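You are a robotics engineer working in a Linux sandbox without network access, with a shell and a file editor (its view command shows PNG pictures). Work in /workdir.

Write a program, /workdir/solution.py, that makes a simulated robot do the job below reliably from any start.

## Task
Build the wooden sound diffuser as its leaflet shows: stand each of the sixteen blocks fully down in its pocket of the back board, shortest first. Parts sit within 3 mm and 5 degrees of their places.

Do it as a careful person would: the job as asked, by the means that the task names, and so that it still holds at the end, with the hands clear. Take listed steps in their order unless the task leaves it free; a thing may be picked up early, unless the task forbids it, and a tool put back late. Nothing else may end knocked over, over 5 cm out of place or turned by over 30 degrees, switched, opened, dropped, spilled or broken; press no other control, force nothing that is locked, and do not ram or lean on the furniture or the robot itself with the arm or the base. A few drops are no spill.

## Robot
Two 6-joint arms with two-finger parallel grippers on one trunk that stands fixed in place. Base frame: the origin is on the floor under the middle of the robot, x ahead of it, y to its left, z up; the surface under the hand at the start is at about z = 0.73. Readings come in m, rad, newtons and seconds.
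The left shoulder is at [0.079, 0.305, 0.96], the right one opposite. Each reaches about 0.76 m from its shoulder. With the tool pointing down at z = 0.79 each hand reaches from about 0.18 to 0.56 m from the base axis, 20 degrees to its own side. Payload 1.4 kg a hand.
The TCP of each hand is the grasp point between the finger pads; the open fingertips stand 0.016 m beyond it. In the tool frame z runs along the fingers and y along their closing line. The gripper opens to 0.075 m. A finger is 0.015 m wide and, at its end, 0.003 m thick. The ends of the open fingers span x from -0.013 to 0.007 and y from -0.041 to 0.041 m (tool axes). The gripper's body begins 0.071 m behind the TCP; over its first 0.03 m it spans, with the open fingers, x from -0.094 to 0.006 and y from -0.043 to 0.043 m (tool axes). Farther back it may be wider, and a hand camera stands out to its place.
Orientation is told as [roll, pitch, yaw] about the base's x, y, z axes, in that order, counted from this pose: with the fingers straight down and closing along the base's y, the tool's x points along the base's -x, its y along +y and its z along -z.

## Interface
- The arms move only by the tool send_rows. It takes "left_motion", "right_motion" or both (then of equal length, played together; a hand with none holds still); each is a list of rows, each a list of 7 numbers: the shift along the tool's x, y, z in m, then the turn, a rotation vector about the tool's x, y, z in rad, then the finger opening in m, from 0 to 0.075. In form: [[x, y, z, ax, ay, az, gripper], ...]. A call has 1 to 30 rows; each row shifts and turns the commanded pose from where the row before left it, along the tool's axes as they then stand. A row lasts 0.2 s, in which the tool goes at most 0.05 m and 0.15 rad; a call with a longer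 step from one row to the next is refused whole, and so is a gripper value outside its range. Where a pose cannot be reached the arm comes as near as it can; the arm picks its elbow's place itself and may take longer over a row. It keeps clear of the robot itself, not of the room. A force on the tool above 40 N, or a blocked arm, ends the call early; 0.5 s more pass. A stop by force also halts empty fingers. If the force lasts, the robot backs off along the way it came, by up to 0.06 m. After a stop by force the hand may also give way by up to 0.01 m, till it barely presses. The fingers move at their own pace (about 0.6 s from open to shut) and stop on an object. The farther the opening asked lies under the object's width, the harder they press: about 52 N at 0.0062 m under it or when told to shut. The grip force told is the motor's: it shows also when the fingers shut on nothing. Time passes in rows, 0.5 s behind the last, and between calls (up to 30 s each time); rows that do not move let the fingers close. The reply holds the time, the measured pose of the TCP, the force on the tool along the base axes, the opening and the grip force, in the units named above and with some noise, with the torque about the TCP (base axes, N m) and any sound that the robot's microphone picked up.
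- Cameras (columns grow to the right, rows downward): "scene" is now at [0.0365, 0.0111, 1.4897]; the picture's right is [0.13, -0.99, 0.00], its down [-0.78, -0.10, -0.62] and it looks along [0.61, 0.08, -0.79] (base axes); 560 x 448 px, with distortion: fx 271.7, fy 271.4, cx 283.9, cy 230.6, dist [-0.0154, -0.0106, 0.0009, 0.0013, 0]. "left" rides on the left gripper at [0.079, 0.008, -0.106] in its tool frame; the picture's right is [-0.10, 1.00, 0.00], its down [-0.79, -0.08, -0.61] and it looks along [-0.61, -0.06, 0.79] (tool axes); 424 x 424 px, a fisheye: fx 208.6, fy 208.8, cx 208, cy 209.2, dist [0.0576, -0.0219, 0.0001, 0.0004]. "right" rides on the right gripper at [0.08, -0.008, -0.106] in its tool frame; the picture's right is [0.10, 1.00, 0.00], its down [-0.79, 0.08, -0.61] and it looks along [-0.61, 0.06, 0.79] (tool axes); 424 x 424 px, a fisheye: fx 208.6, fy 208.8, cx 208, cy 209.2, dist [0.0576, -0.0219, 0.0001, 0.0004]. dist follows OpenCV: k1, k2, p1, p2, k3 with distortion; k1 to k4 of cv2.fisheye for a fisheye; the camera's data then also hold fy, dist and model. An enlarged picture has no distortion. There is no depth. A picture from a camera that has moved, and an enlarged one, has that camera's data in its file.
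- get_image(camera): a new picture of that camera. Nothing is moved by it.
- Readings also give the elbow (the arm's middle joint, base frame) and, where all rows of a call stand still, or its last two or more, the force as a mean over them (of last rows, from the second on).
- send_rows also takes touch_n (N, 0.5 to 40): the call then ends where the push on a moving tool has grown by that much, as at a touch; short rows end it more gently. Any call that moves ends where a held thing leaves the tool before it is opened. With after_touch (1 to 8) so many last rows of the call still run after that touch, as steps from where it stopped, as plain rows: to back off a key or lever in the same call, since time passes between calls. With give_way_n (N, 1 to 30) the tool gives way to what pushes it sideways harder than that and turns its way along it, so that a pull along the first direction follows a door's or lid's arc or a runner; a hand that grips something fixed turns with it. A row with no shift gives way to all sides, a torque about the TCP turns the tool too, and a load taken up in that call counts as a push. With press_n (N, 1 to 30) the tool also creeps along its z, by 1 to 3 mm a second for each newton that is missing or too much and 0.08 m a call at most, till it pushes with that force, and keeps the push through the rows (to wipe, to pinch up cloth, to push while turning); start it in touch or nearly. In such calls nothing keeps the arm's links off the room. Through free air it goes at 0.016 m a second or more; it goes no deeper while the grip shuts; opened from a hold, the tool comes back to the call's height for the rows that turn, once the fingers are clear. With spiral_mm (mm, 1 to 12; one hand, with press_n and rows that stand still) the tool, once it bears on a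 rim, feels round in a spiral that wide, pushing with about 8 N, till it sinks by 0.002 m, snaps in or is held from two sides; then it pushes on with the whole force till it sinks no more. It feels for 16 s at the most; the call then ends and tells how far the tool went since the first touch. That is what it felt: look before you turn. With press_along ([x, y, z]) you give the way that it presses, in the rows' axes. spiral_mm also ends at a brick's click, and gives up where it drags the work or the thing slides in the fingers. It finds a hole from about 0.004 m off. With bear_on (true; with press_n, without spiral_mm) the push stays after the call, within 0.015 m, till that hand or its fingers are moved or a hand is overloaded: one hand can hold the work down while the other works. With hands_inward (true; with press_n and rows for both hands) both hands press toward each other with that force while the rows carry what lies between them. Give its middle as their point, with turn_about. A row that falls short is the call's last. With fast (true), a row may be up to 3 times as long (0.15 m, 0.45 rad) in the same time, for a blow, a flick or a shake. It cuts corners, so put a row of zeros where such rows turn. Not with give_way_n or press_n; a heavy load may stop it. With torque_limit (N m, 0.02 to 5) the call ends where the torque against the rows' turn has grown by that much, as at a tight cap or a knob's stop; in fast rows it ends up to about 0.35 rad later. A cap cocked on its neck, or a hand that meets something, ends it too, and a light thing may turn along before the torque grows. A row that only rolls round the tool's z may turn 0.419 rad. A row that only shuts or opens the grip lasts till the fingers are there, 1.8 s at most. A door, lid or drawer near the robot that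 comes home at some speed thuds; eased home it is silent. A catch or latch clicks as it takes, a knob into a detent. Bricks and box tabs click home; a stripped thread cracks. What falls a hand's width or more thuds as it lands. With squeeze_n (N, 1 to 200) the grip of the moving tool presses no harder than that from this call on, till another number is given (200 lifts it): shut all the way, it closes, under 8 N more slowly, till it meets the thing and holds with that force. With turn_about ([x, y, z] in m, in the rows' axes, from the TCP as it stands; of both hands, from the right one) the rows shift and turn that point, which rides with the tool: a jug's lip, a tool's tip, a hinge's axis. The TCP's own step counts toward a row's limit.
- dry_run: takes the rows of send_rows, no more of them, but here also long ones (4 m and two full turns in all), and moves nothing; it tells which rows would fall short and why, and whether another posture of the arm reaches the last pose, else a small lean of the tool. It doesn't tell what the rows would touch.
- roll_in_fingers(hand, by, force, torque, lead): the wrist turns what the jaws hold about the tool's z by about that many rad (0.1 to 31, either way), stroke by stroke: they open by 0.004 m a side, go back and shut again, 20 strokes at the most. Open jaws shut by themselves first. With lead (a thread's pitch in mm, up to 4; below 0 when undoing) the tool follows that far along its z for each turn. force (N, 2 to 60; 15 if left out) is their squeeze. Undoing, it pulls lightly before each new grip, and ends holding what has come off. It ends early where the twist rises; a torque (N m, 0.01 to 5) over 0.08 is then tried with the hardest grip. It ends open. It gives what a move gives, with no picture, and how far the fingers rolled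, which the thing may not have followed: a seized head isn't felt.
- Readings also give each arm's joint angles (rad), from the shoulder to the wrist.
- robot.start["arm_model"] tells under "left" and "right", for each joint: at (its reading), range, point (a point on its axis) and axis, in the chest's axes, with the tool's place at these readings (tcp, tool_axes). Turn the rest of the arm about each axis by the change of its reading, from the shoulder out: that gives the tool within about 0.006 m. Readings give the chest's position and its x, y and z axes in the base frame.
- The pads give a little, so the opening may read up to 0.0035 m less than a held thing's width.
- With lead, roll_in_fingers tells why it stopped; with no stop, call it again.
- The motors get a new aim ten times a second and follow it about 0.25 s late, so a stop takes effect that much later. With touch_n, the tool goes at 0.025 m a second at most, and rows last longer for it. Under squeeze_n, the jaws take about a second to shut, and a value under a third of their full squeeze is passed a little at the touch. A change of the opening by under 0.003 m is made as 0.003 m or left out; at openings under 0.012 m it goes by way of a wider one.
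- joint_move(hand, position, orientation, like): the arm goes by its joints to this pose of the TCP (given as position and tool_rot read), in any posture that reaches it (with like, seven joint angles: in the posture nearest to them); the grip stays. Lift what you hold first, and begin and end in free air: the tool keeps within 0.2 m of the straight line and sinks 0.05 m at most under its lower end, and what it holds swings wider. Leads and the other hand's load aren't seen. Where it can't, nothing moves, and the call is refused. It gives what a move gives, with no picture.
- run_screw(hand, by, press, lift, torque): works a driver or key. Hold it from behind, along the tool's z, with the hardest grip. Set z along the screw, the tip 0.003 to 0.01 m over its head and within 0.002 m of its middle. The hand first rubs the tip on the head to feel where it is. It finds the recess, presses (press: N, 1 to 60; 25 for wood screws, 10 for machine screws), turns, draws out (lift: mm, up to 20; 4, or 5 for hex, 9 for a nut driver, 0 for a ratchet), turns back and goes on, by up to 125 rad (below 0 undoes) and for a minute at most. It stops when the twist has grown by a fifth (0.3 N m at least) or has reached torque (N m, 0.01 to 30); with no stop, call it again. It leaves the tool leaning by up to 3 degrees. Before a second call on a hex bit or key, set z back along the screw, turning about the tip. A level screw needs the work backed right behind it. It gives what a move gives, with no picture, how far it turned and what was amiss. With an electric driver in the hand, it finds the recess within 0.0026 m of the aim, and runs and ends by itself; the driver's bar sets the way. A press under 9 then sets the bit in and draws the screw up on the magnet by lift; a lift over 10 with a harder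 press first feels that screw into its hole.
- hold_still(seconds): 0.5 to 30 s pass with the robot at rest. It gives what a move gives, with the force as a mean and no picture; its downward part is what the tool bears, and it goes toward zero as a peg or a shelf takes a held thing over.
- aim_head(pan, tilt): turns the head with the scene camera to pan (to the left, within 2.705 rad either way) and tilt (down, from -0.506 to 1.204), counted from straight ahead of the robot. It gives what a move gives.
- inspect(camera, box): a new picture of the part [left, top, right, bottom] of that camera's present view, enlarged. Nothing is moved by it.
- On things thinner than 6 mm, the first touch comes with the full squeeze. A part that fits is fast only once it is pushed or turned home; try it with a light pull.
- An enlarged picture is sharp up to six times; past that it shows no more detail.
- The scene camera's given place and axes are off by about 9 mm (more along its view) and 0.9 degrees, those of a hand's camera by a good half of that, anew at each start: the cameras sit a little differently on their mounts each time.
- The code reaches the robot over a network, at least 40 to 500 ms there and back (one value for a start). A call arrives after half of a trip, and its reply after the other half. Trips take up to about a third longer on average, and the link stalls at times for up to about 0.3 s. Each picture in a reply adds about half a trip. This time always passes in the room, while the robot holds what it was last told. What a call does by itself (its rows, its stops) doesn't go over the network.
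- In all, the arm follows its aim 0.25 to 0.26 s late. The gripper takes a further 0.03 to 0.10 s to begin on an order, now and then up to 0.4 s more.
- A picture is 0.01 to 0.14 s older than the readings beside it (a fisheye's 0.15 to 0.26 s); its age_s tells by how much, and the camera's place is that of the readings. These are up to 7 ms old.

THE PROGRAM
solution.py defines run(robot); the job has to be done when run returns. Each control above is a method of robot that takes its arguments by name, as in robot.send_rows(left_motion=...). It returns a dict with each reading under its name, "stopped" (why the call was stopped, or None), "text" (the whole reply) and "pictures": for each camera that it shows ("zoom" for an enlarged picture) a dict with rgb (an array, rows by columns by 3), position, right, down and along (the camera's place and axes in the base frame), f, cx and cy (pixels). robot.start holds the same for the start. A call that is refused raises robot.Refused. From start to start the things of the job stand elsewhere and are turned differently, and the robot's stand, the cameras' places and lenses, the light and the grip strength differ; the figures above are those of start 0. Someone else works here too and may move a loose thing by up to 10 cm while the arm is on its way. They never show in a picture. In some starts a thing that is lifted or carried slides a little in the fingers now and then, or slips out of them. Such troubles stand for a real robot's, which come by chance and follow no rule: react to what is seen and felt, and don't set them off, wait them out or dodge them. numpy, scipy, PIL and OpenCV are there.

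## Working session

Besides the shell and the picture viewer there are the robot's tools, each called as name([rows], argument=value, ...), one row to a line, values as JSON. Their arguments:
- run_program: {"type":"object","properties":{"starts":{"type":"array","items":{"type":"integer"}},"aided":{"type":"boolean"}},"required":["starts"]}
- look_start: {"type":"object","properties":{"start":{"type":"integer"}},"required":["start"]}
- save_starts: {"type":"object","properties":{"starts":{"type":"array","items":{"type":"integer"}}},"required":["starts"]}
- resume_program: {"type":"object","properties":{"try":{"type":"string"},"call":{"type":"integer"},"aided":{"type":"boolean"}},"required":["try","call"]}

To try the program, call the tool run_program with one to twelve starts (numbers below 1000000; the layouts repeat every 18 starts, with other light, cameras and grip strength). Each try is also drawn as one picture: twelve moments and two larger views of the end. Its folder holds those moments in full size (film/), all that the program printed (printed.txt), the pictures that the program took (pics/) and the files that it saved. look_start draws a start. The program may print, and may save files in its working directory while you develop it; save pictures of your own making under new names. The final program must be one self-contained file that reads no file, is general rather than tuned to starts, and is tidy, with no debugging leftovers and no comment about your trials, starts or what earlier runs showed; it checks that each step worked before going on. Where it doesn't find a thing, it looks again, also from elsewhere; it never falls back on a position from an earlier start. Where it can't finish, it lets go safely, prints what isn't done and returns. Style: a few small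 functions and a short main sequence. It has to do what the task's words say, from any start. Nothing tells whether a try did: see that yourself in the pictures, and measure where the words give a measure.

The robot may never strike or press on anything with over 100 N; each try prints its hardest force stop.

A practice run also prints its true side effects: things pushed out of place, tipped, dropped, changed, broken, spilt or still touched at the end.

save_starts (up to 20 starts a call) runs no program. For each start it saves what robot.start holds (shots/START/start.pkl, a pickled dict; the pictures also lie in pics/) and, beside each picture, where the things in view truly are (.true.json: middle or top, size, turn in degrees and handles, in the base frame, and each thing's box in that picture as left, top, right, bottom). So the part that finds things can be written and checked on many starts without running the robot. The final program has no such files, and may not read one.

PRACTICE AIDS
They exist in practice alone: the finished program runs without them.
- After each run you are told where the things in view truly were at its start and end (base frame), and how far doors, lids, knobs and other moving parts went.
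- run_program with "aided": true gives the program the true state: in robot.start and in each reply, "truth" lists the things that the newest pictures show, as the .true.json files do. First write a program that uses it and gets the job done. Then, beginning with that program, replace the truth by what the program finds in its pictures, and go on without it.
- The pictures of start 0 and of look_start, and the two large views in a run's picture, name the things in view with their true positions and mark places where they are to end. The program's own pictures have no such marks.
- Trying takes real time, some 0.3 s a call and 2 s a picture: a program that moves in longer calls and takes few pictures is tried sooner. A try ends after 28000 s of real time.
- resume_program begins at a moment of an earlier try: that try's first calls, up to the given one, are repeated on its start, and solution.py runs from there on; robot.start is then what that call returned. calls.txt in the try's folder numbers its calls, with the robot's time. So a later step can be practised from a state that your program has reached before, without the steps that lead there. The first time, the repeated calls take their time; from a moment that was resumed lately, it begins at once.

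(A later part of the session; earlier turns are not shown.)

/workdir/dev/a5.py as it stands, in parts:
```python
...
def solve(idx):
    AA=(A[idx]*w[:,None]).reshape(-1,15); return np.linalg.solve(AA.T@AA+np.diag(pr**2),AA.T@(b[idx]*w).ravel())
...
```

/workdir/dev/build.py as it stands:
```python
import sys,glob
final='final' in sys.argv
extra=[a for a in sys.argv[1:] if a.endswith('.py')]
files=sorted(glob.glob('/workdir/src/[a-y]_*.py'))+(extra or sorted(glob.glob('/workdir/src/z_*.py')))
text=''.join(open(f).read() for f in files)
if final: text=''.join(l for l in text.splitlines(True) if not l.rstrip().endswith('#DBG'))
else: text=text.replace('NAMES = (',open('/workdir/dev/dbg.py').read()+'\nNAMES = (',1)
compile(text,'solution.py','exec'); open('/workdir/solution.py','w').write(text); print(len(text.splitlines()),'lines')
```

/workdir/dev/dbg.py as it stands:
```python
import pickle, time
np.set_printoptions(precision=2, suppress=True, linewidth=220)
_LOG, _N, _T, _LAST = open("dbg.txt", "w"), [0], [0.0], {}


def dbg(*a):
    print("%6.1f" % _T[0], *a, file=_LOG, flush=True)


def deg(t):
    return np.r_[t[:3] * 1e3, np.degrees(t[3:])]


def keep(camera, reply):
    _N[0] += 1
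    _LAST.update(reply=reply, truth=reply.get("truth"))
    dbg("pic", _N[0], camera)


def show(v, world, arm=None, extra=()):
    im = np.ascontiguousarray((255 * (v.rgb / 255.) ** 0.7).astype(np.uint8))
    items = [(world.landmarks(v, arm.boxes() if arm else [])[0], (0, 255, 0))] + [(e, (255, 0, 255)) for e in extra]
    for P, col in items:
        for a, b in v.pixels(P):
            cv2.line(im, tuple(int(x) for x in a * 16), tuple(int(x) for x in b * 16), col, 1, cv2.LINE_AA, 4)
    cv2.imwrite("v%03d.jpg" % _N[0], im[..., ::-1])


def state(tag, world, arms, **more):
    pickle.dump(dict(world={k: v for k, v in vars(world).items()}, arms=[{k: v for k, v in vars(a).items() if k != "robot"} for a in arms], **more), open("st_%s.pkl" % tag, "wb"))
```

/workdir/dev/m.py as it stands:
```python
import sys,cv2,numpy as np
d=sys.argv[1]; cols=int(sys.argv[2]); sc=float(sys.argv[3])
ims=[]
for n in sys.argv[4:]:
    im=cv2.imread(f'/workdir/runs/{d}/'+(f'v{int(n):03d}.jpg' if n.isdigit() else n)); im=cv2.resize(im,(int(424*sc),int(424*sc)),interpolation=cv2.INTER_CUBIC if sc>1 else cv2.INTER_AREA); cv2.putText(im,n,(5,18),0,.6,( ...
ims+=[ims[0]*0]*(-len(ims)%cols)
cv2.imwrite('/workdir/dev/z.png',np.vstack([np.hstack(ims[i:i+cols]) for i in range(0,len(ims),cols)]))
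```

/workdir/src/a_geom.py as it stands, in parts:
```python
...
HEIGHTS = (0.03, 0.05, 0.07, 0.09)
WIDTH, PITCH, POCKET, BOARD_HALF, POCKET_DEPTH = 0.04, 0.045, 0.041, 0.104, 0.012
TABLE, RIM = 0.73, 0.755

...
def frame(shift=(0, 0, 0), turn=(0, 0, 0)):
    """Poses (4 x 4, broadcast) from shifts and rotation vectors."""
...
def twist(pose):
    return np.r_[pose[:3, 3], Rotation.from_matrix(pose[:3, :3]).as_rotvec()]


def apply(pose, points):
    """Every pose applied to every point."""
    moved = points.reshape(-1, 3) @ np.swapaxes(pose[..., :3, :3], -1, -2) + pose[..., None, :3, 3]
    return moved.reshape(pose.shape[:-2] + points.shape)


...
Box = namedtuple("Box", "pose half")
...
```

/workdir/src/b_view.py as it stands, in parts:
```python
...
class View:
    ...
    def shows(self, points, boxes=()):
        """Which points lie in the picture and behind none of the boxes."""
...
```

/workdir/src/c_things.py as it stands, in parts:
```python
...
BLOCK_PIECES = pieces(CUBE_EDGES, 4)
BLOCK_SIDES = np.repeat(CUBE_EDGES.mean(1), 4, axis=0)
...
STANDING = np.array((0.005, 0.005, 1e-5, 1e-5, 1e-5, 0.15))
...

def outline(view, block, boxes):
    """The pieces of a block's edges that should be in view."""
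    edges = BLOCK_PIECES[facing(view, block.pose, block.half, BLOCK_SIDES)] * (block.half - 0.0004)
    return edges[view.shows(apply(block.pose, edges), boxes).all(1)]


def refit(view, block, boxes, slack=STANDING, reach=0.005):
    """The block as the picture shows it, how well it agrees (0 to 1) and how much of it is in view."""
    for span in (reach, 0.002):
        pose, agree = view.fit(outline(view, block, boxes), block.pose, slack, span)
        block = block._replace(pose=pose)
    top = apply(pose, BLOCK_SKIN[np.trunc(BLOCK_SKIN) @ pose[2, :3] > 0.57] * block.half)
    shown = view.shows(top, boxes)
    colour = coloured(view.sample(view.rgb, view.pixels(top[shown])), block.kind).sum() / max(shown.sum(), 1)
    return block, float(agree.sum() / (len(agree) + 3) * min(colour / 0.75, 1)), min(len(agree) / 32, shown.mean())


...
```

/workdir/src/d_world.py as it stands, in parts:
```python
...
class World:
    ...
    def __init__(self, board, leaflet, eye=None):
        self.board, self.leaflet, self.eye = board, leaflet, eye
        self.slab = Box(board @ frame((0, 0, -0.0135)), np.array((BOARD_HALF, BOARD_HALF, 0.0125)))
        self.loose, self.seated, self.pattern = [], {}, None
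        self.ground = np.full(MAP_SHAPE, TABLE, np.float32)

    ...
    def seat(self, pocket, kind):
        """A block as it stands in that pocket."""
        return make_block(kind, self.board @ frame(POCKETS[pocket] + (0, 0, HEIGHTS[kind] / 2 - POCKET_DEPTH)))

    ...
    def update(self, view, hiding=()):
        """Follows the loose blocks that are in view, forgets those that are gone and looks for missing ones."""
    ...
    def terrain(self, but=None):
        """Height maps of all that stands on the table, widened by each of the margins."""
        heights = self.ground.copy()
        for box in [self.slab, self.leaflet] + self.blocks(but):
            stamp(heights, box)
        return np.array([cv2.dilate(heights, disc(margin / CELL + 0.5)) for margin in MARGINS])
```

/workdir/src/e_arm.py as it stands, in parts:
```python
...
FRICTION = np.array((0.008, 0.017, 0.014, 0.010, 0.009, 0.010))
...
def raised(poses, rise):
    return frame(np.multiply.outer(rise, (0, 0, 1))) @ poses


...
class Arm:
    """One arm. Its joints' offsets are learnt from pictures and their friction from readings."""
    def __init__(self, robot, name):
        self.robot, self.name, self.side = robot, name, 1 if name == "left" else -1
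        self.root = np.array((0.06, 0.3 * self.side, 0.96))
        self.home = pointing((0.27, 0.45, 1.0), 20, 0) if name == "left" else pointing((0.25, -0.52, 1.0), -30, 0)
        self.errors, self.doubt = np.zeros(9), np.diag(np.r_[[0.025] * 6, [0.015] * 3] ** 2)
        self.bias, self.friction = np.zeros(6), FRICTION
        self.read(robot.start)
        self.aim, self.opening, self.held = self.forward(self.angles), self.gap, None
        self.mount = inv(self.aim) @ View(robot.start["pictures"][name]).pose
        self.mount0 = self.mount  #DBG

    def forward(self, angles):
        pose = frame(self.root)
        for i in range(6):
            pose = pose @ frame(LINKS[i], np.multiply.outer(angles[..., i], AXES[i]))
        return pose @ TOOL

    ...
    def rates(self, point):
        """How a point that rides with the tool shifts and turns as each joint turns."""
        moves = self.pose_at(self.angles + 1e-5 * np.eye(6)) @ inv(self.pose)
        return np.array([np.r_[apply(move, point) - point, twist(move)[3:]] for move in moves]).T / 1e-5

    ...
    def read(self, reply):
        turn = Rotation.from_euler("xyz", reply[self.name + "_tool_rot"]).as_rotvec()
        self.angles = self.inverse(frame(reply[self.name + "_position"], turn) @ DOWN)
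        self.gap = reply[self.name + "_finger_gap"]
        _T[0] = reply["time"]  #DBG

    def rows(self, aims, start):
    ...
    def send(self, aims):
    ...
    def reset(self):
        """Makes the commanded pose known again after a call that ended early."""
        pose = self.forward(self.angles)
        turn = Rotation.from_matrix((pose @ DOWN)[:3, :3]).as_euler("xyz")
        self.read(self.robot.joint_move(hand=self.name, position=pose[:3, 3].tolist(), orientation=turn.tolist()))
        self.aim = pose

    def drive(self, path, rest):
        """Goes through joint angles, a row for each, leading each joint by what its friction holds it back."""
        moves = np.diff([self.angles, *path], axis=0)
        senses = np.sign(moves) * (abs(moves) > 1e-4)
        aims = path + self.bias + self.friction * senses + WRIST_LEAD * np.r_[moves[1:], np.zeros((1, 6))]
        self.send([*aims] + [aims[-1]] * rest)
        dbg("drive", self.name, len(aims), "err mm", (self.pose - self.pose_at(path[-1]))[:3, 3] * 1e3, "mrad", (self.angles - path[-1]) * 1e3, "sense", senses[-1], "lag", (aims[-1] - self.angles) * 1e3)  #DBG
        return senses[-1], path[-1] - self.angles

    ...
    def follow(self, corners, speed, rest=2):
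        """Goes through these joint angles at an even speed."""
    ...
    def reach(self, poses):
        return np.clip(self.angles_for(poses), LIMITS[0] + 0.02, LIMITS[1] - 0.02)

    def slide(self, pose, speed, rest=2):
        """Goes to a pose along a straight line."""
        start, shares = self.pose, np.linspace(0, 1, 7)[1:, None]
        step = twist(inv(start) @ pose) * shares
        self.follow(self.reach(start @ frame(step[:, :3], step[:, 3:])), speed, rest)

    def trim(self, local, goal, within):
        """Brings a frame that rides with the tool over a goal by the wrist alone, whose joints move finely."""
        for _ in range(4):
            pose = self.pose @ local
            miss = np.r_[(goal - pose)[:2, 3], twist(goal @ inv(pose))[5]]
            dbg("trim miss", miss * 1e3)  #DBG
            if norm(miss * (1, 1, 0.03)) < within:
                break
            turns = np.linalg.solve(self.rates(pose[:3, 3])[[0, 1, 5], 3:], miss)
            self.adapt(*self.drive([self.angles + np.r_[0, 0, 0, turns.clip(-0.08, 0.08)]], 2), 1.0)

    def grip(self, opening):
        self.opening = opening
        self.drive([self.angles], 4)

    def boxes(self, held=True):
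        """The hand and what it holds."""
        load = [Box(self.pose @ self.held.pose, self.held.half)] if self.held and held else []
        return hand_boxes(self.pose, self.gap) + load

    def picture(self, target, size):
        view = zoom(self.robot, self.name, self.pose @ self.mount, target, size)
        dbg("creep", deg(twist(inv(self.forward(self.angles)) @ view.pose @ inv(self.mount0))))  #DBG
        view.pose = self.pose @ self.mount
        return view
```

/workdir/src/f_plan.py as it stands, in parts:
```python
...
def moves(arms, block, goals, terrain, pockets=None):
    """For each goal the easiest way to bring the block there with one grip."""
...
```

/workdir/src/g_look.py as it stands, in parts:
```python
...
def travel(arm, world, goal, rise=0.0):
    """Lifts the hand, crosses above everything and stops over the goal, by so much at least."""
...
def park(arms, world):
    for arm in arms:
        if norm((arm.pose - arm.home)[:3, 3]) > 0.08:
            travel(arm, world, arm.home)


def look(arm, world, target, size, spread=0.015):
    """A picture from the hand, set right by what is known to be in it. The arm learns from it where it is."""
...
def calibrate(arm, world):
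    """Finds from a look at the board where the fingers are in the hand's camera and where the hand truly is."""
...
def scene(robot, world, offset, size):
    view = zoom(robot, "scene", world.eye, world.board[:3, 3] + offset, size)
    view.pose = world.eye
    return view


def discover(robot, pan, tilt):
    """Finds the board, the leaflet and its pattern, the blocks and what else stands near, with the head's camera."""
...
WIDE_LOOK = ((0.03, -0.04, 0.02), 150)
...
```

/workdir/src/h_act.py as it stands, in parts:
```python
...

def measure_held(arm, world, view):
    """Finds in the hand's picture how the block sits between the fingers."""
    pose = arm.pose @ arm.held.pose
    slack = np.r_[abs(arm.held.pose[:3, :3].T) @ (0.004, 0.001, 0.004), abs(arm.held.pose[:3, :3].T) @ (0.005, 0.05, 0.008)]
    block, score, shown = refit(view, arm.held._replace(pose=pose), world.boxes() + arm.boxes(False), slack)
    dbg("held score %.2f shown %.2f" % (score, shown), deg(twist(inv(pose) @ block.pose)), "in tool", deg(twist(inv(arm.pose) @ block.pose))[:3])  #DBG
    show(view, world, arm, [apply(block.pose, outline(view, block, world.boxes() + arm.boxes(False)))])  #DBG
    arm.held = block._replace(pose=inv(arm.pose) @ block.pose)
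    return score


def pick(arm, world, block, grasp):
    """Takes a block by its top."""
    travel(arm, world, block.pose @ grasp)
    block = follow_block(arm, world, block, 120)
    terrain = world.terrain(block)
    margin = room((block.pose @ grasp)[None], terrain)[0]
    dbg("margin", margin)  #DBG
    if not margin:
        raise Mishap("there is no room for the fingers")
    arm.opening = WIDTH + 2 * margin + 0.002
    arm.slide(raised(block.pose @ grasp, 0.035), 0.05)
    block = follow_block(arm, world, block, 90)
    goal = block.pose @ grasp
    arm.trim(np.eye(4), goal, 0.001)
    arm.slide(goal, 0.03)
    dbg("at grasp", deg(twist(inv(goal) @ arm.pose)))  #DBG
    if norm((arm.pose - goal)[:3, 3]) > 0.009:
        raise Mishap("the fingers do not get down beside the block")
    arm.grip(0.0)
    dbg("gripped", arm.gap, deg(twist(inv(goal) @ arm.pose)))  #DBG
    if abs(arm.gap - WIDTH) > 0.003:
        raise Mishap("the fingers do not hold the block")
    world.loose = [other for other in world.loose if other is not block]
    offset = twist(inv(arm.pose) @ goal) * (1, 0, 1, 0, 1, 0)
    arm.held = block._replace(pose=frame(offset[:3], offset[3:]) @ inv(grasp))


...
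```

View /workdir/dev/z.png

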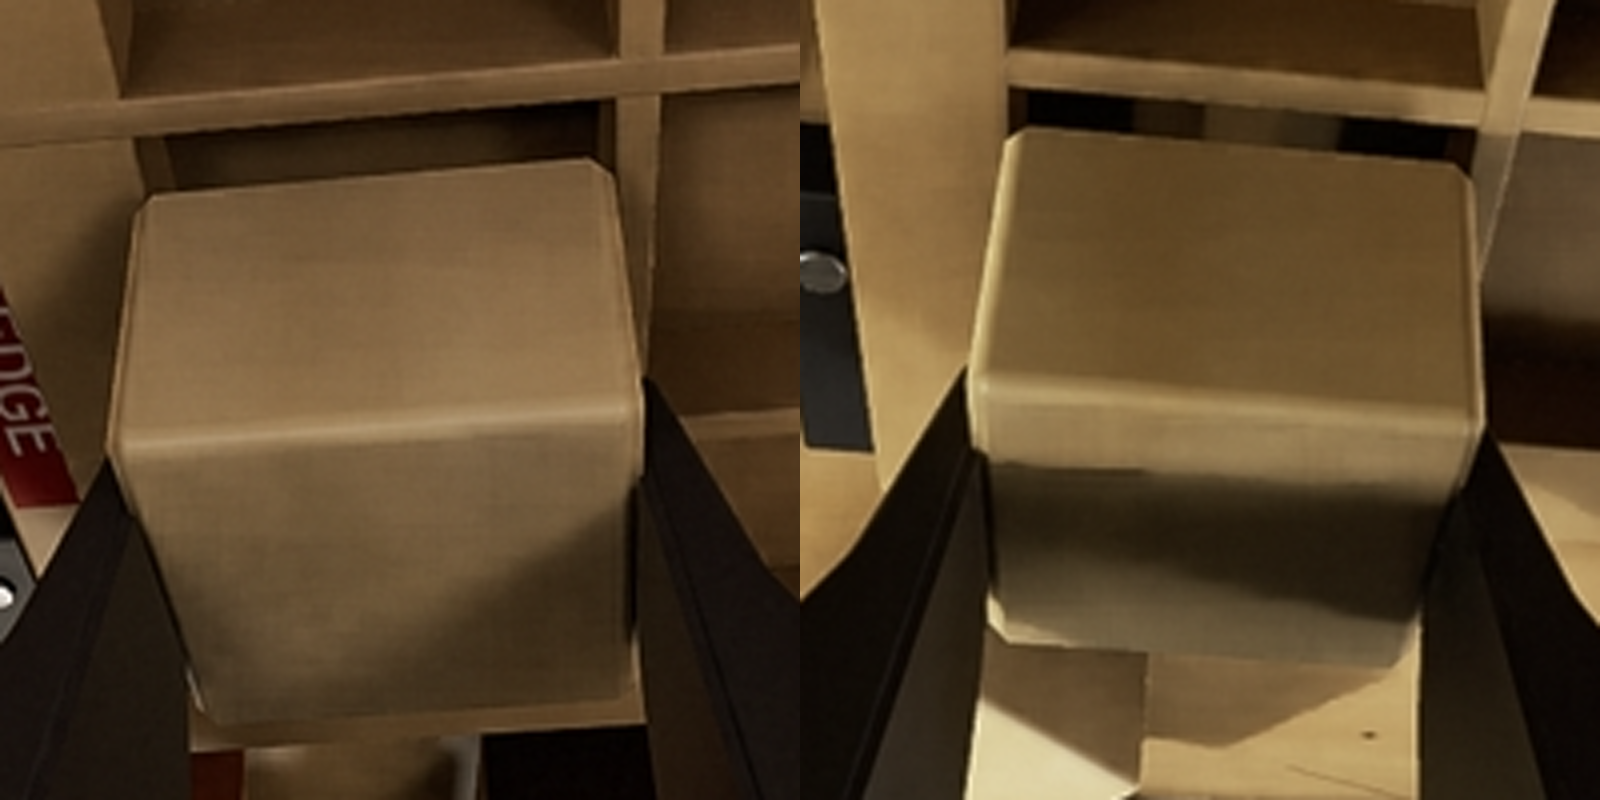

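```bash
cd /workdir && python - <<'EOF'
p='src/a_geom.py'; s=open(p).read()
s=s.replace("TABLE, RIM = 0.73, 0.755","TABLE, RIM, CHAMFER = 0.73, 0.758, 0.0015")
open(p,'w').write(s)
p='src/c_things.py'; s=open(p).read()
a=s.index('def outline('); b=s.index('def refit(')
s=s[:a]+'''def outline(view, block, boxes):
    """The pieces of a block's chamfered edges that should be in view."""
    beyond = (BLOCK_SIDES * apply(inv(block.pose), view.pose[:3, 3]) - block.half) * abs(BLOCK_SIDES)
    faces = beyond > 0
    insets = np.where(faces.sum(1, keepdims=True) == 2, 0.5, faces == (beyond.sum(1, keepdims=True) > -CHAMFER))
    edges = (BLOCK_PIECES * block.half - CHAMFER * (insets * BLOCK_SIDES)[:, None])[faces.any(1)]
    return edges[view.shows(apply(block.pose, edges), boxes).all(1)]


'''+s[b:]
s=s.replace('''def refit(view, block, boxes, slack=STANDING, reach=0.005):
    """The block as the picture shows it, how well it agrees (0 to 1) and how much of it is in view."""
    for span in (reach, 0.002):
''','''def refit(view, block, boxes, slack=STANDING, reaches=(0.005, 0.002)):
    """The block as the picture shows it, how well it agrees (0 to 1) and how much of it is in view."""
    for span in reaches:
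''')
open(p,'w').write(s)
p='src/d_world.py'; s=open(p).read()
s=s.replace("Box(board @ frame((0, 0, -0.0135)), np.array((BOARD_HALF, BOARD_HALF, 0.0125)))","Box(board @ frame((0, 0, -0.0145)), np.array((BOARD_HALF, BOARD_HALF, 0.014)))")
open(p,'w').write(s)
p='src/e_arm.py'; s=open(p).read()
a=s.index('    def trim('); b=s.index('    def grip(')
s=s[:a]+'''    def trim(self, miss, within):
        """Clears a miss (x, y and yaw, and a point to measure it at) by the wrist alone, whose joints move finely."""
        aims, senses = self.angles + self.bias, np.zeros(3)
        for attempt in range(8):
            error, point = miss()
            dbg("trim miss", error * 1e3)  #DBG
            if attempt and norm(error * (1, 1, 0.03)) < within:
                break
            turns = np.linalg.solve(self.rates(point)[[0, 1, 5], 3:], error).clip(-0.08, 0.08)
            turns *= abs(turns) > within * np.array((2, 2.5, 15))
            ahead = np.where(turns, np.sign(turns), senses)
            aims[3:] += 0.9 * turns + 0.8 * FRICTION[3:] * (ahead - senses)
            senses = ahead
            self.send([aims] * 3)
        return aims

'''+s[b:]
s=s.replace('''        _T[0] = reply["time"]  #DBG
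''','''        _T[0], self.reply = reply["time"], reply  #DBG
''')
s=s.replace('''        dbg("creep", deg(twist(inv(self.forward(self.angles)) @ view.pose @ inv(self.mount0))))  #DBG
''','')
s=s.replace('''        self.mount0 = self.mount  #DBG
''','')
s=s.replace('''        dbg("drive", self.name''','''        if VERBOSE: dbg("drive", self.name''')
s=s.replace('''            dbg("trim miss"''','''            if VERBOSE: dbg("trim miss"''')
open(p,'w').write(s)
p='dev/dbg.py'; s=open(p).read()
s=s.replace('_LOG, _N','VERBOSE = False\n_LOG, _N').replace('    dbg("pic", _N[0], camera)\n','')
s=s.replace('print("%6.1f" % _T[0],','print("%.0f p%d" % (_T[0], _N[0]),')
open(p,'w').write(s)
p='src/h_act.py'; s=open(p).read()
a=s.index('def measure_held('); b=s.index('def pick(')
s=s[:a]+'''def measure_held(arm, world, view, upward):
    """Finds in the hand's picture how the block sits between the fingers."""
    pose, across = arm.pose @ arm.held.pose, abs(arm.held.pose[1, :3])
    up = abs(pose[2, :3])
    ahead = 1 - across - up.round()
    slack = np.r_[0.002 * ahead + 0.0003 * across + upward * up, 0.004 * ahead + 0.003 * across + 0.006 * up]
    block, score, shown = refit(view, arm.held._replace(pose=pose), world.boxes() + arm.boxes(False), slack / 3, [0.002])
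    dbg("held score %.2f shown %.2f" % (score, shown), deg(twist(inv(pose) @ block.pose)))  #DBG
    show(view, world, arm, [apply(block.pose, outline(view, block, world.boxes() + arm.boxes(False)))])  #DBG
    arm.held = block._replace(pose=inv(arm.pose) @ block.pose)
    return score


def offset(pose, goal):
    return np.r_[(goal - pose)[:2, 3], twist(goal @ inv(pose))[5]], pose[:3, 3]


'''+s[b:]
s=s.replace("arm.trim(np.eye(4), goal, 0.001)","arm.trim(lambda: offset(arm.pose, goal), 0.001)")
s=s.replace('''    offset = twist(inv(arm.pose) @ goal) * (1, 0, 1, 0, 1, 0)
    arm.held = block._replace(pose=frame(offset[:3], offset[3:]) @ inv(grasp))''','''    miss = twist(inv(arm.pose) @ goal) * (1, 0, 1, 0, 1, 0)
    arm.held = block._replace(pose=frame(miss[:3], miss[3:]) @ inv(grasp))''')
open(p,'w').write(s)
EOF
cat > dev/z_ex2.py <<'EOF'


def near(p):
    return [(t["centre"], t["tilt"]) for t in _LAST["truth"] or [] if norm(np.array(t["centre"][:2]) - p[:2]) < 0.035]


def trials(arm, world, goal, pocket, offsets):
    foot = frame(goal[:3, :3].T @ (0, 0, -HEIGHTS[arm.held.kind] / 2))
    mouth = raised(goal @ foot, POCKET_DEPTH)
    travel(arm, world, raised(goal @ inv(arm.held.pose), POCKET_DEPTH))
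    target = raised(mouth, 0.015)[:3, 3]
    measure_held(arm, world, look(arm, world, target, 100), 0.0003)
    arm.slide(raised(mouth @ inv(arm.held.pose @ foot), 0.012), 0.03)
    ty = arm.pose[:3, 1] * (1, 1, 0); ty /= norm(ty); tx = np.cross(ty, (0, 0, -1)); R = np.array([tx, ty, (0, 0, 1)])
    dbg("tool x", tx, "radial", (mouth[:3, 3] - arm.root))
    held = arm.held
    for dx, dy in offsets:
        aim = frame(1e-3 * (dx * tx + dy * ty)) @ mouth
        arm.slide(raised(aim @ inv(arm.held.pose @ foot), 0.003), 0.02)
        arm.held = held
        measure_held(arm, world, look(arm, world, target, 80, 0.004), 0.0003)
        local = arm.held.pose @ foot
        def rel():
            p = arm.pose @ local
            return np.r_[R @ (p - mouth)[:3, 3] * 1e3, np.degrees(R @ twist(p @ inv(mouth))[3:])]
        def miss():
            p = arm.pose @ local; r = arm.rates(p[:3, 3])[:3, 1]
            return offset(frame(r * (RIM - 0.0005 - p[2, 3]) / r[2]) @ p, aim)
        aims = arm.trim(miss, 0.0002)
        a, m = rel(), miss()[0] * 1e3
        p = arm.pose @ local; r = arm.rates(p[:3, 3])[:3, 1]
        dq = (RIM - 0.004 - p[2, 3]) / r[2]
        j1 = np.eye(6)[1]
        arm.send([aims + j1 * (0.02 + dq * s) for s in (0, .25, .5, .75, 1, 1, 1)])
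        b = rel()
        arm.slide(raised(arm.pose, -0.016), 0.02)
        c = rel()
        dbg("TRIAL", dx, dy, "left", m, "hover", a, "landed", b[:3], "pushed", c)
        if (dx, dy) == offsets[0] or (dx, dy) == offsets[-1]:
            look(arm, world, target, 80, 0.004); dbg("  truth", near(target), rel())
        if (dx, dy) != offsets[-1]:
            arm.slide(raised(arm.pose, RIM + 0.012 - (arm.pose @ local)[2, 3]), 0.02)
    kind, arm.held = arm.held.kind, None
    arm.grip(WIDTH + 0.012)
    world.seated[pocket] = world.seat(pocket, kind)
    arm.slide(raised(arm.pose, 0.04), 0.04, 0)


def run(robot):
    arms = [Arm(robot, name) for name in ("left", "right")]
    for arm in arms:
        arm.follow(arm.reach(arm.home)[None], 0.15)
    for i in range(5):
        r = robot.hold_still(seconds=0.5); arms[0].read(r); dbg(np.array(r["left_joint angles"])[[0, 1, 3, 4, 5, 6]] * 1e3, arms[0].angles * 1e3, np.array(r["left_position"]) * 1e3)
    world = discover(robot, 0.0, 1.0)
    for arm in arms:
        calibrate(arm, world)
    for k, offsets in ((0, [(0, 0), (0, 1), (0, -1.5), (0, 2), (0, -2.5), (1, 0), (-1, 0), (2, 0), (-2, 0), (0, 0.01)]), (3, [(0, 0), (0, -1), (0, 1.5), (0, -2), (1, 0), (-1, 0), (2, 0), (-2, 0), (0, 0.01)])):
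        bl = [b for b in world.loose if b.kind == k]; pk = [p for p in range(16) if world.pattern[p] == k and p not in world.seated]
        m = min((m for b in bl for m in moves(arms, b, [world.seat(p, k).pose for p in pk], world.terrain(b), pk)), key=lambda m: m.cost)
        dbg("MOVE", m.arm.name, m.pocket, m.cost, m.block.pose[:3, 3])
        pick(m.arm, world, m.block, m.grasp)
        trials(m.arm, world, m.goal, m.pocket, offsets)
        park(arms, world)
EOF
python dev/build.py dev/z_ex2.py
```

```text
1008 lines
```

run_program(starts=[0], aided=true)

```text
start 0: the program crashed; ended at 47 s after 25 calls; force stops 0; side effects: none; picture: runs/012_start0/film.png
truly, at the start (base frame, m): pale diffuser block middle [0.551, -0.213, 0.745], turned 97.0 degrees; pale diffuser block middle [0.586, -0.146, 0.745], turned -133.0 degrees; pale diffuser block middle [0.306, 0.13, 0.745], turned -100.0 degrees; pale diffuser block middle [0.592, -0.324, 0.745], turned 144.0 degrees; orange diffuser block middle [0.592, 0.196, 0.755], turned 45.0 degrees; orange diffuser block middle [0.454, -0.336, 0.755], turned 69.0 degrees; orange diffuser block middle [0.293, -0.2, 0.755], turned 63.0 degrees; orange diffuser block middle [0.327, 0.224, 0.755], turned -82.0 degrees; teal diffuser block middle [0.488, 0.133, 0.765], turned -56.0 degrees; teal diffuser block middle [0.46, -0.266, 0.765], turned -25.0 degrees; teal diffuser block middle [0.319, -0.296, 0.765], turned 146.0 degrees; teal diffuser block middle [0.494, 0.214, 0.765], turned 100.0 degrees; dark diffuser block middle [0.376, -0.213, 0.775], turned -95.0 degrees; dark diffuser block middle [0.562, 0.122, 0.775], turned -144.0 degrees; dark diffuser block middle [0.378, 0.118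, 0.775], turned 22.0 degrees; dark diffuser block middle [0.574, 0.005, 0.775], turned -111.0 degrees
truly, at the end (base frame, m): pale diffuser block middle [0.551, -0.213, 0.745], turned 97.0 degrees; pale diffuser block middle [0.586, -0.146, 0.745], turned -133.0 degrees; pale diffuser block middle [0.323, 0.164, 0.745], turned -100.0 degrees; pale diffuser block middle [0.592, -0.324, 0.745], turned 144.0 degrees; orange diffuser block middle [0.592, 0.196, 0.755], turned 45.0 degrees; orange diffuser block middle [0.454, -0.336, 0.755], turned 69.0 degrees; orange diffuser block middle [0.293, -0.2, 0.755], turned 63.0 degrees; orange diffuser block middle [0.327, 0.224, 0.755], turned -82.0 degrees; teal diffuser block middle [0.488, 0.133, 0.765], turned -56.0 degrees; teal diffuser block middle [0.46, -0.266, 0.765], turned -25.0 degrees; teal diffuser block middle [0.319, -0.296, 0.765], turned 146.0 degrees; dark diffuser block middle [0.376, -0.213, 0.775], turned -95.0 degrees; dark diffuser block middle [0.562, 0.122, 0.775], turned -144.0 degrees; dark diffuser block middle [0.378, 0.118, 0.775], turned 22.0 degrees; dark diffuser block middle [0.574, 0.005, 0.775], turned -111.0 degrees; diffuser back board middle [0.413, -0.047, 0.744], turned -90.0 degrees
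Traceback (most recent call last):
  File "solution.py", line 1006, in run
    pick(m.arm, world, m.block, m.grasp)
    ~~~~^^^^^^^^^^^^^^^^^^^^^^^^^^^^^^^^
  File "solution.py", line 895, in pick
    block = follow_block(arm, world, block, 120)
  File "solution.py", line 872, in follow_block
    raise Mishap("the block is no longer where it was")
<run_path>.Mishap: the block is no longer where it was
```

```bash
cd /workdir/runs/012_start0 && grep -v "travel\|look" dbg.txt | sed 's/  */ /g; s/\[ /[/g' | cut -c1-230
```

```text
6 p0 [-586. 108. 1630. 1407. 1571. -236.] [586.71 109.29 59.07 -164.47 0.93 -233.71] [268. 450.7 1000.4]
7 p0 [-586. 108. 1630. 1407. 1571. -234.] [586.53 109.69 57.43 -163.23 0.93 -233.52] [268.1 450.7 1000.7]
8 p0 [-586. 108. 1630. 1407. 1571. -234.] [586.53 109.72 57. -162.83 0.93 -233.52] [268.1 450.7 1000.8]
10 p0 [-586. 108. 1630. 1407. 1571. -234.] [587.06 108.19 57.95 -164.2 0.46 -234.06] [268.1 450.8 1000.9]
11 p0 [-588. 108. 1628. 1407. 1571. -234.] [587.06 108.22 57.52 -163.8 0.46 -234.06] [268.1 450.8 1001. ]
11 p2 board [412.83 -53.76 778.98 0.01 -0.17 -0.25] [424.24 -55.36 758. 0. 0. -0.25]
27 p7 calibrate left 0.975 [-1.09 -0.13 -1.18 0.03 0.01 -0.02] [-4.43 9.82 0.75 0.46 0.66 1.29]
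37 p9 calibrate right 0.95 [-4.97 -4.26 3.31 0.05 0. -0.04] [11.14 12.36 -3.85 -0.42 -2.22 2.12]
42 p10 MOVE left 14 0.8877948598831027 [0.31 0.12 0.74]
```

```bash
cd /workdir && python - <<'EOF'
p='dev/z_ex2.py'; s=open(p).read()
a=s.index('    for i in range(5):'); b=s.index('    world = discover')
s=s[:a]+s[b:]
a=s.index('        bl = [b for'); b=s.index('        trials(m.arm')
s=s[:a]+'''        m = take(robot, arms, world, k)
'''+s[b:]
s=s.replace('''def run(robot):''','''def take(robot, arms, world, k):
    while True:
        world.update(scene(robot, world, *WIDE_LOOK))
        bl = [b for b in world.loose if b.kind == k]; pk = [p for p in range(16) if world.pattern[p] == k and p not in world.seated]
        m = min((m for b in bl for m in moves(arms, b, [world.seat(p, k).pose for p in pk], world.terrain(b), pk)), key=lambda m: m.cost)
        dbg("MOVE", m.arm.name, m.pocket, m.cost, m.block.pose[:3, 3])
        try:
            pick(m.arm, world, m.block, m.grasp)
            return m
        except Mishap as e:
            dbg("MISHAP", e); park(arms, world)


def run(robot):''')
open(p,'w').write(s)
EOF
python dev/build.py dev/z_ex2.py; cat > dev/lg <<'EOF'
#!/bin/bash
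# lg RUN [grep -v pattern]
grep -v "${2:-XXXX}" /workdir/runs/$1/dbg.txt | sed 's/  */ /g; s/\[ /[/g; s/ \]/]/g' | cut -c1-230
EOF
chmod +x dev/lg
```

```text
1016 lines
```

run_program(starts=[0], aided=true)

```text
start 0: the program ran to its end; ended at 447 s after 272 calls; force stops 0; side effects: none; picture: runs/013_start0/film.png
truly, at the start (base frame, m): pale diffuser block middle [0.551, -0.213, 0.745], turned 97.0 degrees; pale diffuser block middle [0.586, -0.146, 0.745], turned -133.0 degrees; pale diffuser block middle [0.306, 0.13, 0.745], turned -100.0 degrees; pale diffuser block middle [0.592, -0.324, 0.745], turned 144.0 degrees; orange diffuser block middle [0.592, 0.196, 0.755], turned 45.0 degrees; orange diffuser block middle [0.454, -0.336, 0.755], turned 69.0 degrees; orange diffuser block middle [0.293, -0.2, 0.755], turned 63.0 degrees; orange diffuser block middle [0.327, 0.224, 0.755], turned -82.0 degrees; teal diffuser block middle [0.488, 0.133, 0.765], turned -56.0 degrees; teal diffuser block middle [0.46, -0.266, 0.765], turned -25.0 degrees; teal diffuser block middle [0.319, -0.296, 0.765], turned 146.0 degrees; teal diffuser block middle [0.494, 0.214, 0.765], turned 100.0 degrees; dark diffuser block middle [0.376, -0.213, 0.775], turned -95.0 degrees; dark diffuser block middle [0.562, 0.122, 0.775], turned -144.0 degrees; dark diffuser block middle [0.378, 0.118, 0.775], turned 22.0 degrees; dark diffuser block middle [0.574, 0.005, 0.775], turned -111.0 degrees
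truly, at the end (base frame, m): pale diffuser block middle [0.551, -0.213, 0.745], turned 97.0 degrees; pale diffuser block middle [0.586, -0.146, 0.745], turned -133.0 degrees; pale diffuser block middle [0.352, -0.069, 0.76], turned 180.0 degrees; pale diffuser block middle [0.592, -0.324, 0.745], turned 144.0 degrees; orange diffuser block middle [0.592, 0.196, 0.755], turned 45.0 degrees; orange diffuser block middle [0.454, -0.336, 0.755], turned 69.0 degrees; orange diffuser block middle [0.293, -0.2, 0.755], turned 63.0 degrees; orange diffuser block middle [0.327, 0.224, 0.755], turned -82.0 degrees; teal diffuser block middle [0.488, 0.133, 0.765], turned -56.0 degrees; teal diffuser block middle [0.46, -0.266, 0.765], turned -25.0 degrees; teal diffuser block middle [0.319, -0.296, 0.765], turned 146.0 degrees; teal diffuser block middle [0.494, 0.214, 0.765], turned 100.0 degrees; dark diffuser block middle [0.439, -0.114, 0.778], turned -91.0 degrees; dark diffuser block middle [0.562, 0.122, 0.775], turned -144.0 degrees; dark diffuser block middle [0.378, 0.118, 0.775], turned 22.0 degrees; dark diffuser block middle [0.574, 0.005, 0.775], turned -111.0 degrees
```

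```bash
cd /workdir && dev/lg 013_start0 "travel\|look"
```

```text
5 p2 board [412.9 -53.86 778.8 0. -0.16 -0.25] [424.2 -55.45 758. 0. 0. -0.25]
20 p7 calibrate left 1.0 [-1.11 -0.12 -1.15 0.03 0.01 -0.02] [-4.44 9.96 0.76 0.4 0.62 1.37]
30 p9 calibrate right 0.925 [-5.01 -4.27 3.35 0.05 0. -0.04] [11.74 12.92 -3.83 -0.25 -2.28 2.13]
36 p11 MOVE left 14 0.8878776376924321 [0.31 0.12 0.74]
40 p12 block moved [0.09 0.25 0. 0. -0. 0.34]
40 p12 margin 0.016
43 p13 block moved [-0.09 0.01 0. -0. 0. -0.66]
48 p13 at grasp [0.82 0.74 0.39 -0.16 0. 0.12]
50 p13 gripped 0.0391 [0.32 1.02 0.32 -0.07 0. 0.01]
56 p14 held score 0.76 shown 0.69 [0.04 -0.83 0.01 -0.02 0. 0.]
59 p14 tool x [0. 1. 0.] radial [0.3 -0.38 -0.2]
61 p15 held score 0.76 shown 0.69 [0.05 -0.18 -0.03 -0.02 0.01 0.]
77 p15 TRIAL 0 0 left [0.22 -0.02 1.01] hover [-0.21 -0.04 0.13 0.44 -0.47 -0.06] landed [-0.67 -0. -3.77] pushed [-1.37 1.3 -15.66 0.27 -0.58 -0.01]
77 p16 truth [([0.353, -0.07, 0.76], 1)] [-2.29 -0.04 -14.28 0.6 -0.53 -0.17]
82 p17 held score 0.80 shown 0.69 [0.09 -0.21 -0.03 -0.02 0. -0.02]
98 p17 TRIAL 0 1 left [0.17 -0.3 -0.41] hover [-1.42 2.2 4.39 0.32 -0.69 0.02] landed [-0.75 0.73 -2.12] pushed [-0.68 1.47 -14.28 0.66 -0.3 0.17]
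102 p18 held score 0.72 shown 0.69 [-0.13 0.8 0.07 0.01 -0. 0.01]
118 p18 TRIAL 0 -1.5 left [0.51 -0.26 -0.51] hover [0.81 -2.44 -1.98 0.78 -0.5 0.03] landed [0.32 -2.65 -2.48] pushed [-1.18 -0.4 -5.61 0.23 -0.95 0.06]
123 p19 held score 0.84 shown 0.69 [0.05 -0.16 -0.03 -0.03 0.01 0.]
132 p19 TRIAL 0 2 left [0.14 -0.09 -1.62] hover [-0.76 2.52 1.86 -0.04 0.25 0.09] landed [-0.23 1.91 -1.95] pushed [-0.25 0.96 -14.66 0.18 0.24 0.03]
136 p20 held score 0.76 shown 0.69 [0.05 -0.24 -0.05 -0.03 0. 0.01]
151 p20 TRIAL 0 -2.5 left [-0.1 0.09 1.] hover [-0.36 -2.19 0.23 0.59 -0.68 -0.06] landed [0.09 -2.62 -0.38] pushed [1.19 -2.5 -4.08 0.87 -0.4 0.04]
156 p21 held score 0.76 shown 0.69 [0.06 -0.55 0.03 0. 0.01 -0.02]
170 p21 TRIAL 1 0 left [-0.19 0.07 -0.23] hover [-0.47 1.29 3.43 -0.02 -0.67 0.01] landed [1.28 -0.52 -1.61] pushed [1.29 0.27 -2.61 0.43 -0.22 0.07]
175 p22 held score 0.76 shown 0.69 [0.06 -0.5 0. -0.01 0. -0.01]
191 p22 TRIAL -1 0 left [-0.48 -0.51 -0.69] hover [-0.94 0.83 0.74 0.32 -0.19 0.04] landed [-0.98 -0.06 -1.38] pushed [-0.87 1.04 -14.43 0.49 0.04 0.05]
195 p23 held score 0.72 shown 0.69 [0.06 -0.31 -0.05 -0.03 0.01 0.01]
212 p23 TRIAL 2 0 left [0.55 -0.6 1.71] hover [2.19 -0.23 0.63 -0.02 -0.15 -0.1] landed [0.84 1.26 -2.33] pushed [-0.25 0.65 -16.02 0.08 -0.78 0.1]
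216 p24 held score 0.80 shown 0.69 [0.04 -0.24 -0.06 -0.03 0.02 0.02]
232 p24 TRIAL -2 0 left [0.87 -0.2 -0.42] hover [-2.41 -0.4 1.17 0.32 -0.5 0.02] landed [-5.2 1.54 0.22] pushed [-4.05 1.98 -2.68 0.09 -0.84 0.08]
237 p25 held score 0.84 shown 0.69 [0.06 -0.44 -0.03 -0.03 0.01 0.]
253 p25 TRIAL 0 0.01 left [-0.19 0.57 1.91] hover [-0.83 0.41 0.22 -0.24 -0.09 -0.11] landed [-0.13 0.36 -1.89] pushed [-0.51 0.98 -15.01 -0.02 -0.15 0.]
253 p26 truth [([0.352, -0.069, 0.76], 0)] [-2.13 -0.03 -14.68 -0.07 -0.31 -0.25]
262 p27 MOVE right 11 0.7539742133311995 [0.38 -0.22 0.77]
266 p28 block moved [-0.3 0.14 -0. -0. 0. -0.21]
266 p28 margin 0.016
268 p29 block moved [-0.12 -0.03 -0. -0. 0. 0.72]
274 p29 at grasp [0.73 -1.06 0.57 0.01 0.18 0.25]
276 p29 gripped 0.0393 [0.01 -1.46 0.45 0.07 0.18 0.47]
280 p30 held score 0.75 shown 0.50 [0.04 -1.48 -0. 0. -0. -0.01]
283 p30 tool x [-1. -0. -0.] radial [0.34 0.18 -0.2]
285 p31 held score 0.74 shown 0.50 [0.04 -0.01 0.03 0.04 0.03 -0.02]
293 p31 TRIAL 0 0 left [-0.08 0.06 -3.66] hover [-0.93 0.44 1.22 0.64 -0.2 0.21] landed [-0.2 -0.56 -2.4] pushed [-1.15 -0.31 -14.18 1. 0.07 -0.23]
293 p32 truth [([0.397, -0.114, 0.79], 0)] [-1.34 -0.47 -14.36 0.85 0.01 -0.38]
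298 p33 held score 0.68 shown 0.50 [0.05 0.21 0.03 0.05 0.03 -0.02]
305 p33 TRIAL 0 -1 left [-0.09 0.03 1.32] hover [0.04 -1.11 -0.76 0.34 0.21 -0.08] landed [0.96 -1.39 -3.3] pushed [-0.32 -0.74 -15.68 0.45 0.26 -0.11]
310 p34 held score 0.74 shown 0.50 [-0.01 -0.17 -0.01 0.03 0.01 0.01]
323 p34 TRIAL 0 1.5 left [0.17 0.06 -1.12] hover [-0.95 2.1 1.76 -0.47 0.12 0.06] landed [0.53 1.22 -1.56] pushed [0.19 1.12 -2.64 -0.29 0.51 0.07]
327 p35 held score 0.63 shown 0.50 [-0.02 -0.54 -0.03 -0. -0.01 0.]
344 p35 TRIAL 0 -2 left [2.03 1.78 -0.68] hover [1.83 -3.66 -0.09 0.3 0.2 0.04] landed [3.05 -3.64 -1.46] pushed [2.56 -3.58 -2.55 0.42 0.2 0.07]
348 p36 held score 0.70 shown 0.62 [-0.02 -0.58 0.03 0. -0. 0.]
364 p36 TRIAL 1 0 left [0.68 0.18 -2.26] hover [1.83 -0.27 -0.8 -0.72 0.58 0.13] landed [0.99 0.59 -1.59] pushed [-0.31 1.14 -2.49 -0.9 0.12 0.07]
368 p37 held score 0.63 shown 0.50 [-0.06 -1.17 0.05 0.02 0.03 0.04]
382 p37 TRIAL -1 0 left [-0.08 -0.05 0.11] hover [-1.03 0.02 -0.61 -0.44 0.14 -0.01] landed [-1.23 0.53 -2.08] pushed [-2.06 0.29 -3.36 -0.44 0.02 -0.12]
386 p38 held score 0.68 shown 0.59 [-0.06 -1.29 0.04 0.03 0.04 0.03]
397 p38 TRIAL 2 0 left [-0.14 0.11 1.7] hover [1.63 0.03 -0.05 -0.24 0.08 -0.1] landed [3.81 -0.27 -2.49] pushed [2.96 -0.86 -3.57 -0.12 0.48 -0.13]
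401 p39 held score 0.65 shown 0.53 [-0.05 -1.29 0.05 0.02 0.03 0.02]
417 p39 TRIAL -2 0 left [0.07 0.2 -2.08] hover [-1.89 -0.22 -0.58 0.28 -0.1 0.12] landed [-3.42 0.85 -2.64] pushed [-4.52 0.69 -14.32 0.32 -0.39 0.05]
422 p40 held score 0.65 shown 0.53 [-0.06 -1.32 0.05 0.02 0.03 0.03]
438 p40 TRIAL 0 0.01 left [1.03 1.63 -1.63] hover [1. -1.59 -0.43 0.41 0.06 0.09] landed [-0.22 -0.15 -2.39] pushed [-0.95 0.47 -3.38 0.29 -0.28 0.36]
438 p41 truth [([0.394, -0.114, 0.802], 2)] [-1.08 -0.15 -2.46 0.09 -0.22 0.22]
```

```bash
cd /workdir
python - <<'EOF'
s=open('dev/z_ex2.py').read()
a=s.index('        aims = arm.trim(miss'); b=s.index('        if (dx, dy) != offsets[-1]:')
s=s[:a]+'''        a = rel()
        down = (-arm.pose[2, :3]).tolist()
        r = arm.robot.send_rows(**{arm.name + "_motion": [[0, 0, 0, 0, 0, 0, 0.0]] * 3}, press_n=8, spiral_mm=5, press_along=down)
        arm.read(r); b = rel()
        dbg("TRIAL", dx, dy, "hover", a, "end", b, r["stopped"], r[arm.name + "_force"])
        dbg("   ", " | ".join(l for l in r["text"].splitlines() if not l.startswith(("left_", "right_", "chest", "head", "time"))))
        arm.read(arm.robot.hold_still(seconds=1)); c = rel()
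        arm.reset(); d = rel()
        look(arm, world, target, 80, 0.004); dbg("    still", c[:3], "reset", d[:3], "seen", rel(), near(target))
'''+s[b:]
s=s.replace("arm.slide(raised(aim @ inv(arm.held.pose @ foot), 0.003), 0.02)","arm.slide(raised(aim @ inv(arm.held.pose @ foot), 0.002), 0.02)")
s=s.replace("[(0, 0), (0, 1), (0, -1.5), (0, 2), (0, -2.5), (1, 0), (-1, 0), (2, 0), (-2, 0), (0, 0.01)]","[(0, 0), (0, 3), (0, -3), (3, 0), (-3, 0), (0, 0.01)]")
s=s.replace("[(0, 0), (0, -1), (0, 1.5), (0, -2), (1, 0), (-1, 0), (2, 0), (-2, 0), (0, 0.01)]","[(0, 0), (0, 3), (0, -3), (3, 0), (-3, 0), (0, 0.01)]")
open('dev/z_ex3.py','w').write(s)
EOF
python dev/build.py dev/z_ex3.py
```

```text
1013 lines
```

run_program(starts=[0], aided=true)

```text
start 0: the program ran to its end; ended at 398 s after 131 calls; force stops 0; side effects: none; picture: runs/014_start0/film.png
truly, at the start (base frame, m): pale diffuser block middle [0.551, -0.213, 0.745], turned 97.0 degrees; pale diffuser block middle [0.586, -0.146, 0.745], turned -133.0 degrees; pale diffuser block middle [0.306, 0.13, 0.745], turned -100.0 degrees; pale diffuser block middle [0.592, -0.324, 0.745], turned 144.0 degrees; orange diffuser block middle [0.592, 0.196, 0.755], turned 45.0 degrees; orange diffuser block middle [0.454, -0.336, 0.755], turned 69.0 degrees; orange diffuser block middle [0.293, -0.2, 0.755], turned 63.0 degrees; orange diffuser block middle [0.327, 0.224, 0.755], turned -82.0 degrees; teal diffuser block middle [0.488, 0.133, 0.765], turned -56.0 degrees; teal diffuser block middle [0.46, -0.266, 0.765], turned -25.0 degrees; teal diffuser block middle [0.319, -0.296, 0.765], turned 146.0 degrees; teal diffuser block middle [0.494, 0.214, 0.765], turned 100.0 degrees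; dark diffuser block middle [0.376, -0.213, 0.775], turned -95.0 degrees; dark diffuser block middle [0.562, 0.122, 0.775], turned -144.0 degrees; dark diffuser block middle [0.378, 0.118, 0.775], turned 22.0 degrees; dark diffuser block middle [0.574, 0.005, 0.775], turned -111.0 degrees
truly, at the end (base frame, m): pale diffuser block middle [0.551, -0.213, 0.745], turned 97.0 degrees; pale diffuser block middle [0.586, -0.146, 0.745], turned -133.0 degrees; pale diffuser block middle [0.353, -0.07, 0.76], turned -180.0 degrees; pale diffuser block middle [0.592, -0.324, 0.745], turned 144.0 degrees; orange diffuser block middle [0.592, 0.196, 0.755], turned 45.0 degrees; orange diffuser block middle [0.454, -0.336, 0.755], turned 69.0 degrees; orange diffuser block middle [0.293, -0.2, 0.755], turned 63.0 degrees; orange diffuser block middle [0.327, 0.224, 0.755], turned -82.0 degrees; teal diffuser block middle [0.488, 0.133, 0.765], turned -56.0 degrees; teal diffuser block middle [0.46, -0.266, 0.765], turned -25.0 degrees; teal diffuser block middle [0.319, -0.296, 0.765], turned 146.0 degrees; teal diffuser block middle [0.494, 0.214, 0.765], turned 100.0 degrees; dark diffuser block middle [0.399, -0.077, 0.778], turned -88.0 degrees; dark diffuser block middle [0.562, 0.122, 0.775], turned -144.0 degrees; dark diffuser block middle [0.378, 0.118, 0.775], turned 22.0 degrees; dark diffuser block middle [0.574, 0.005, 0.775], turned -111.0 degrees
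```

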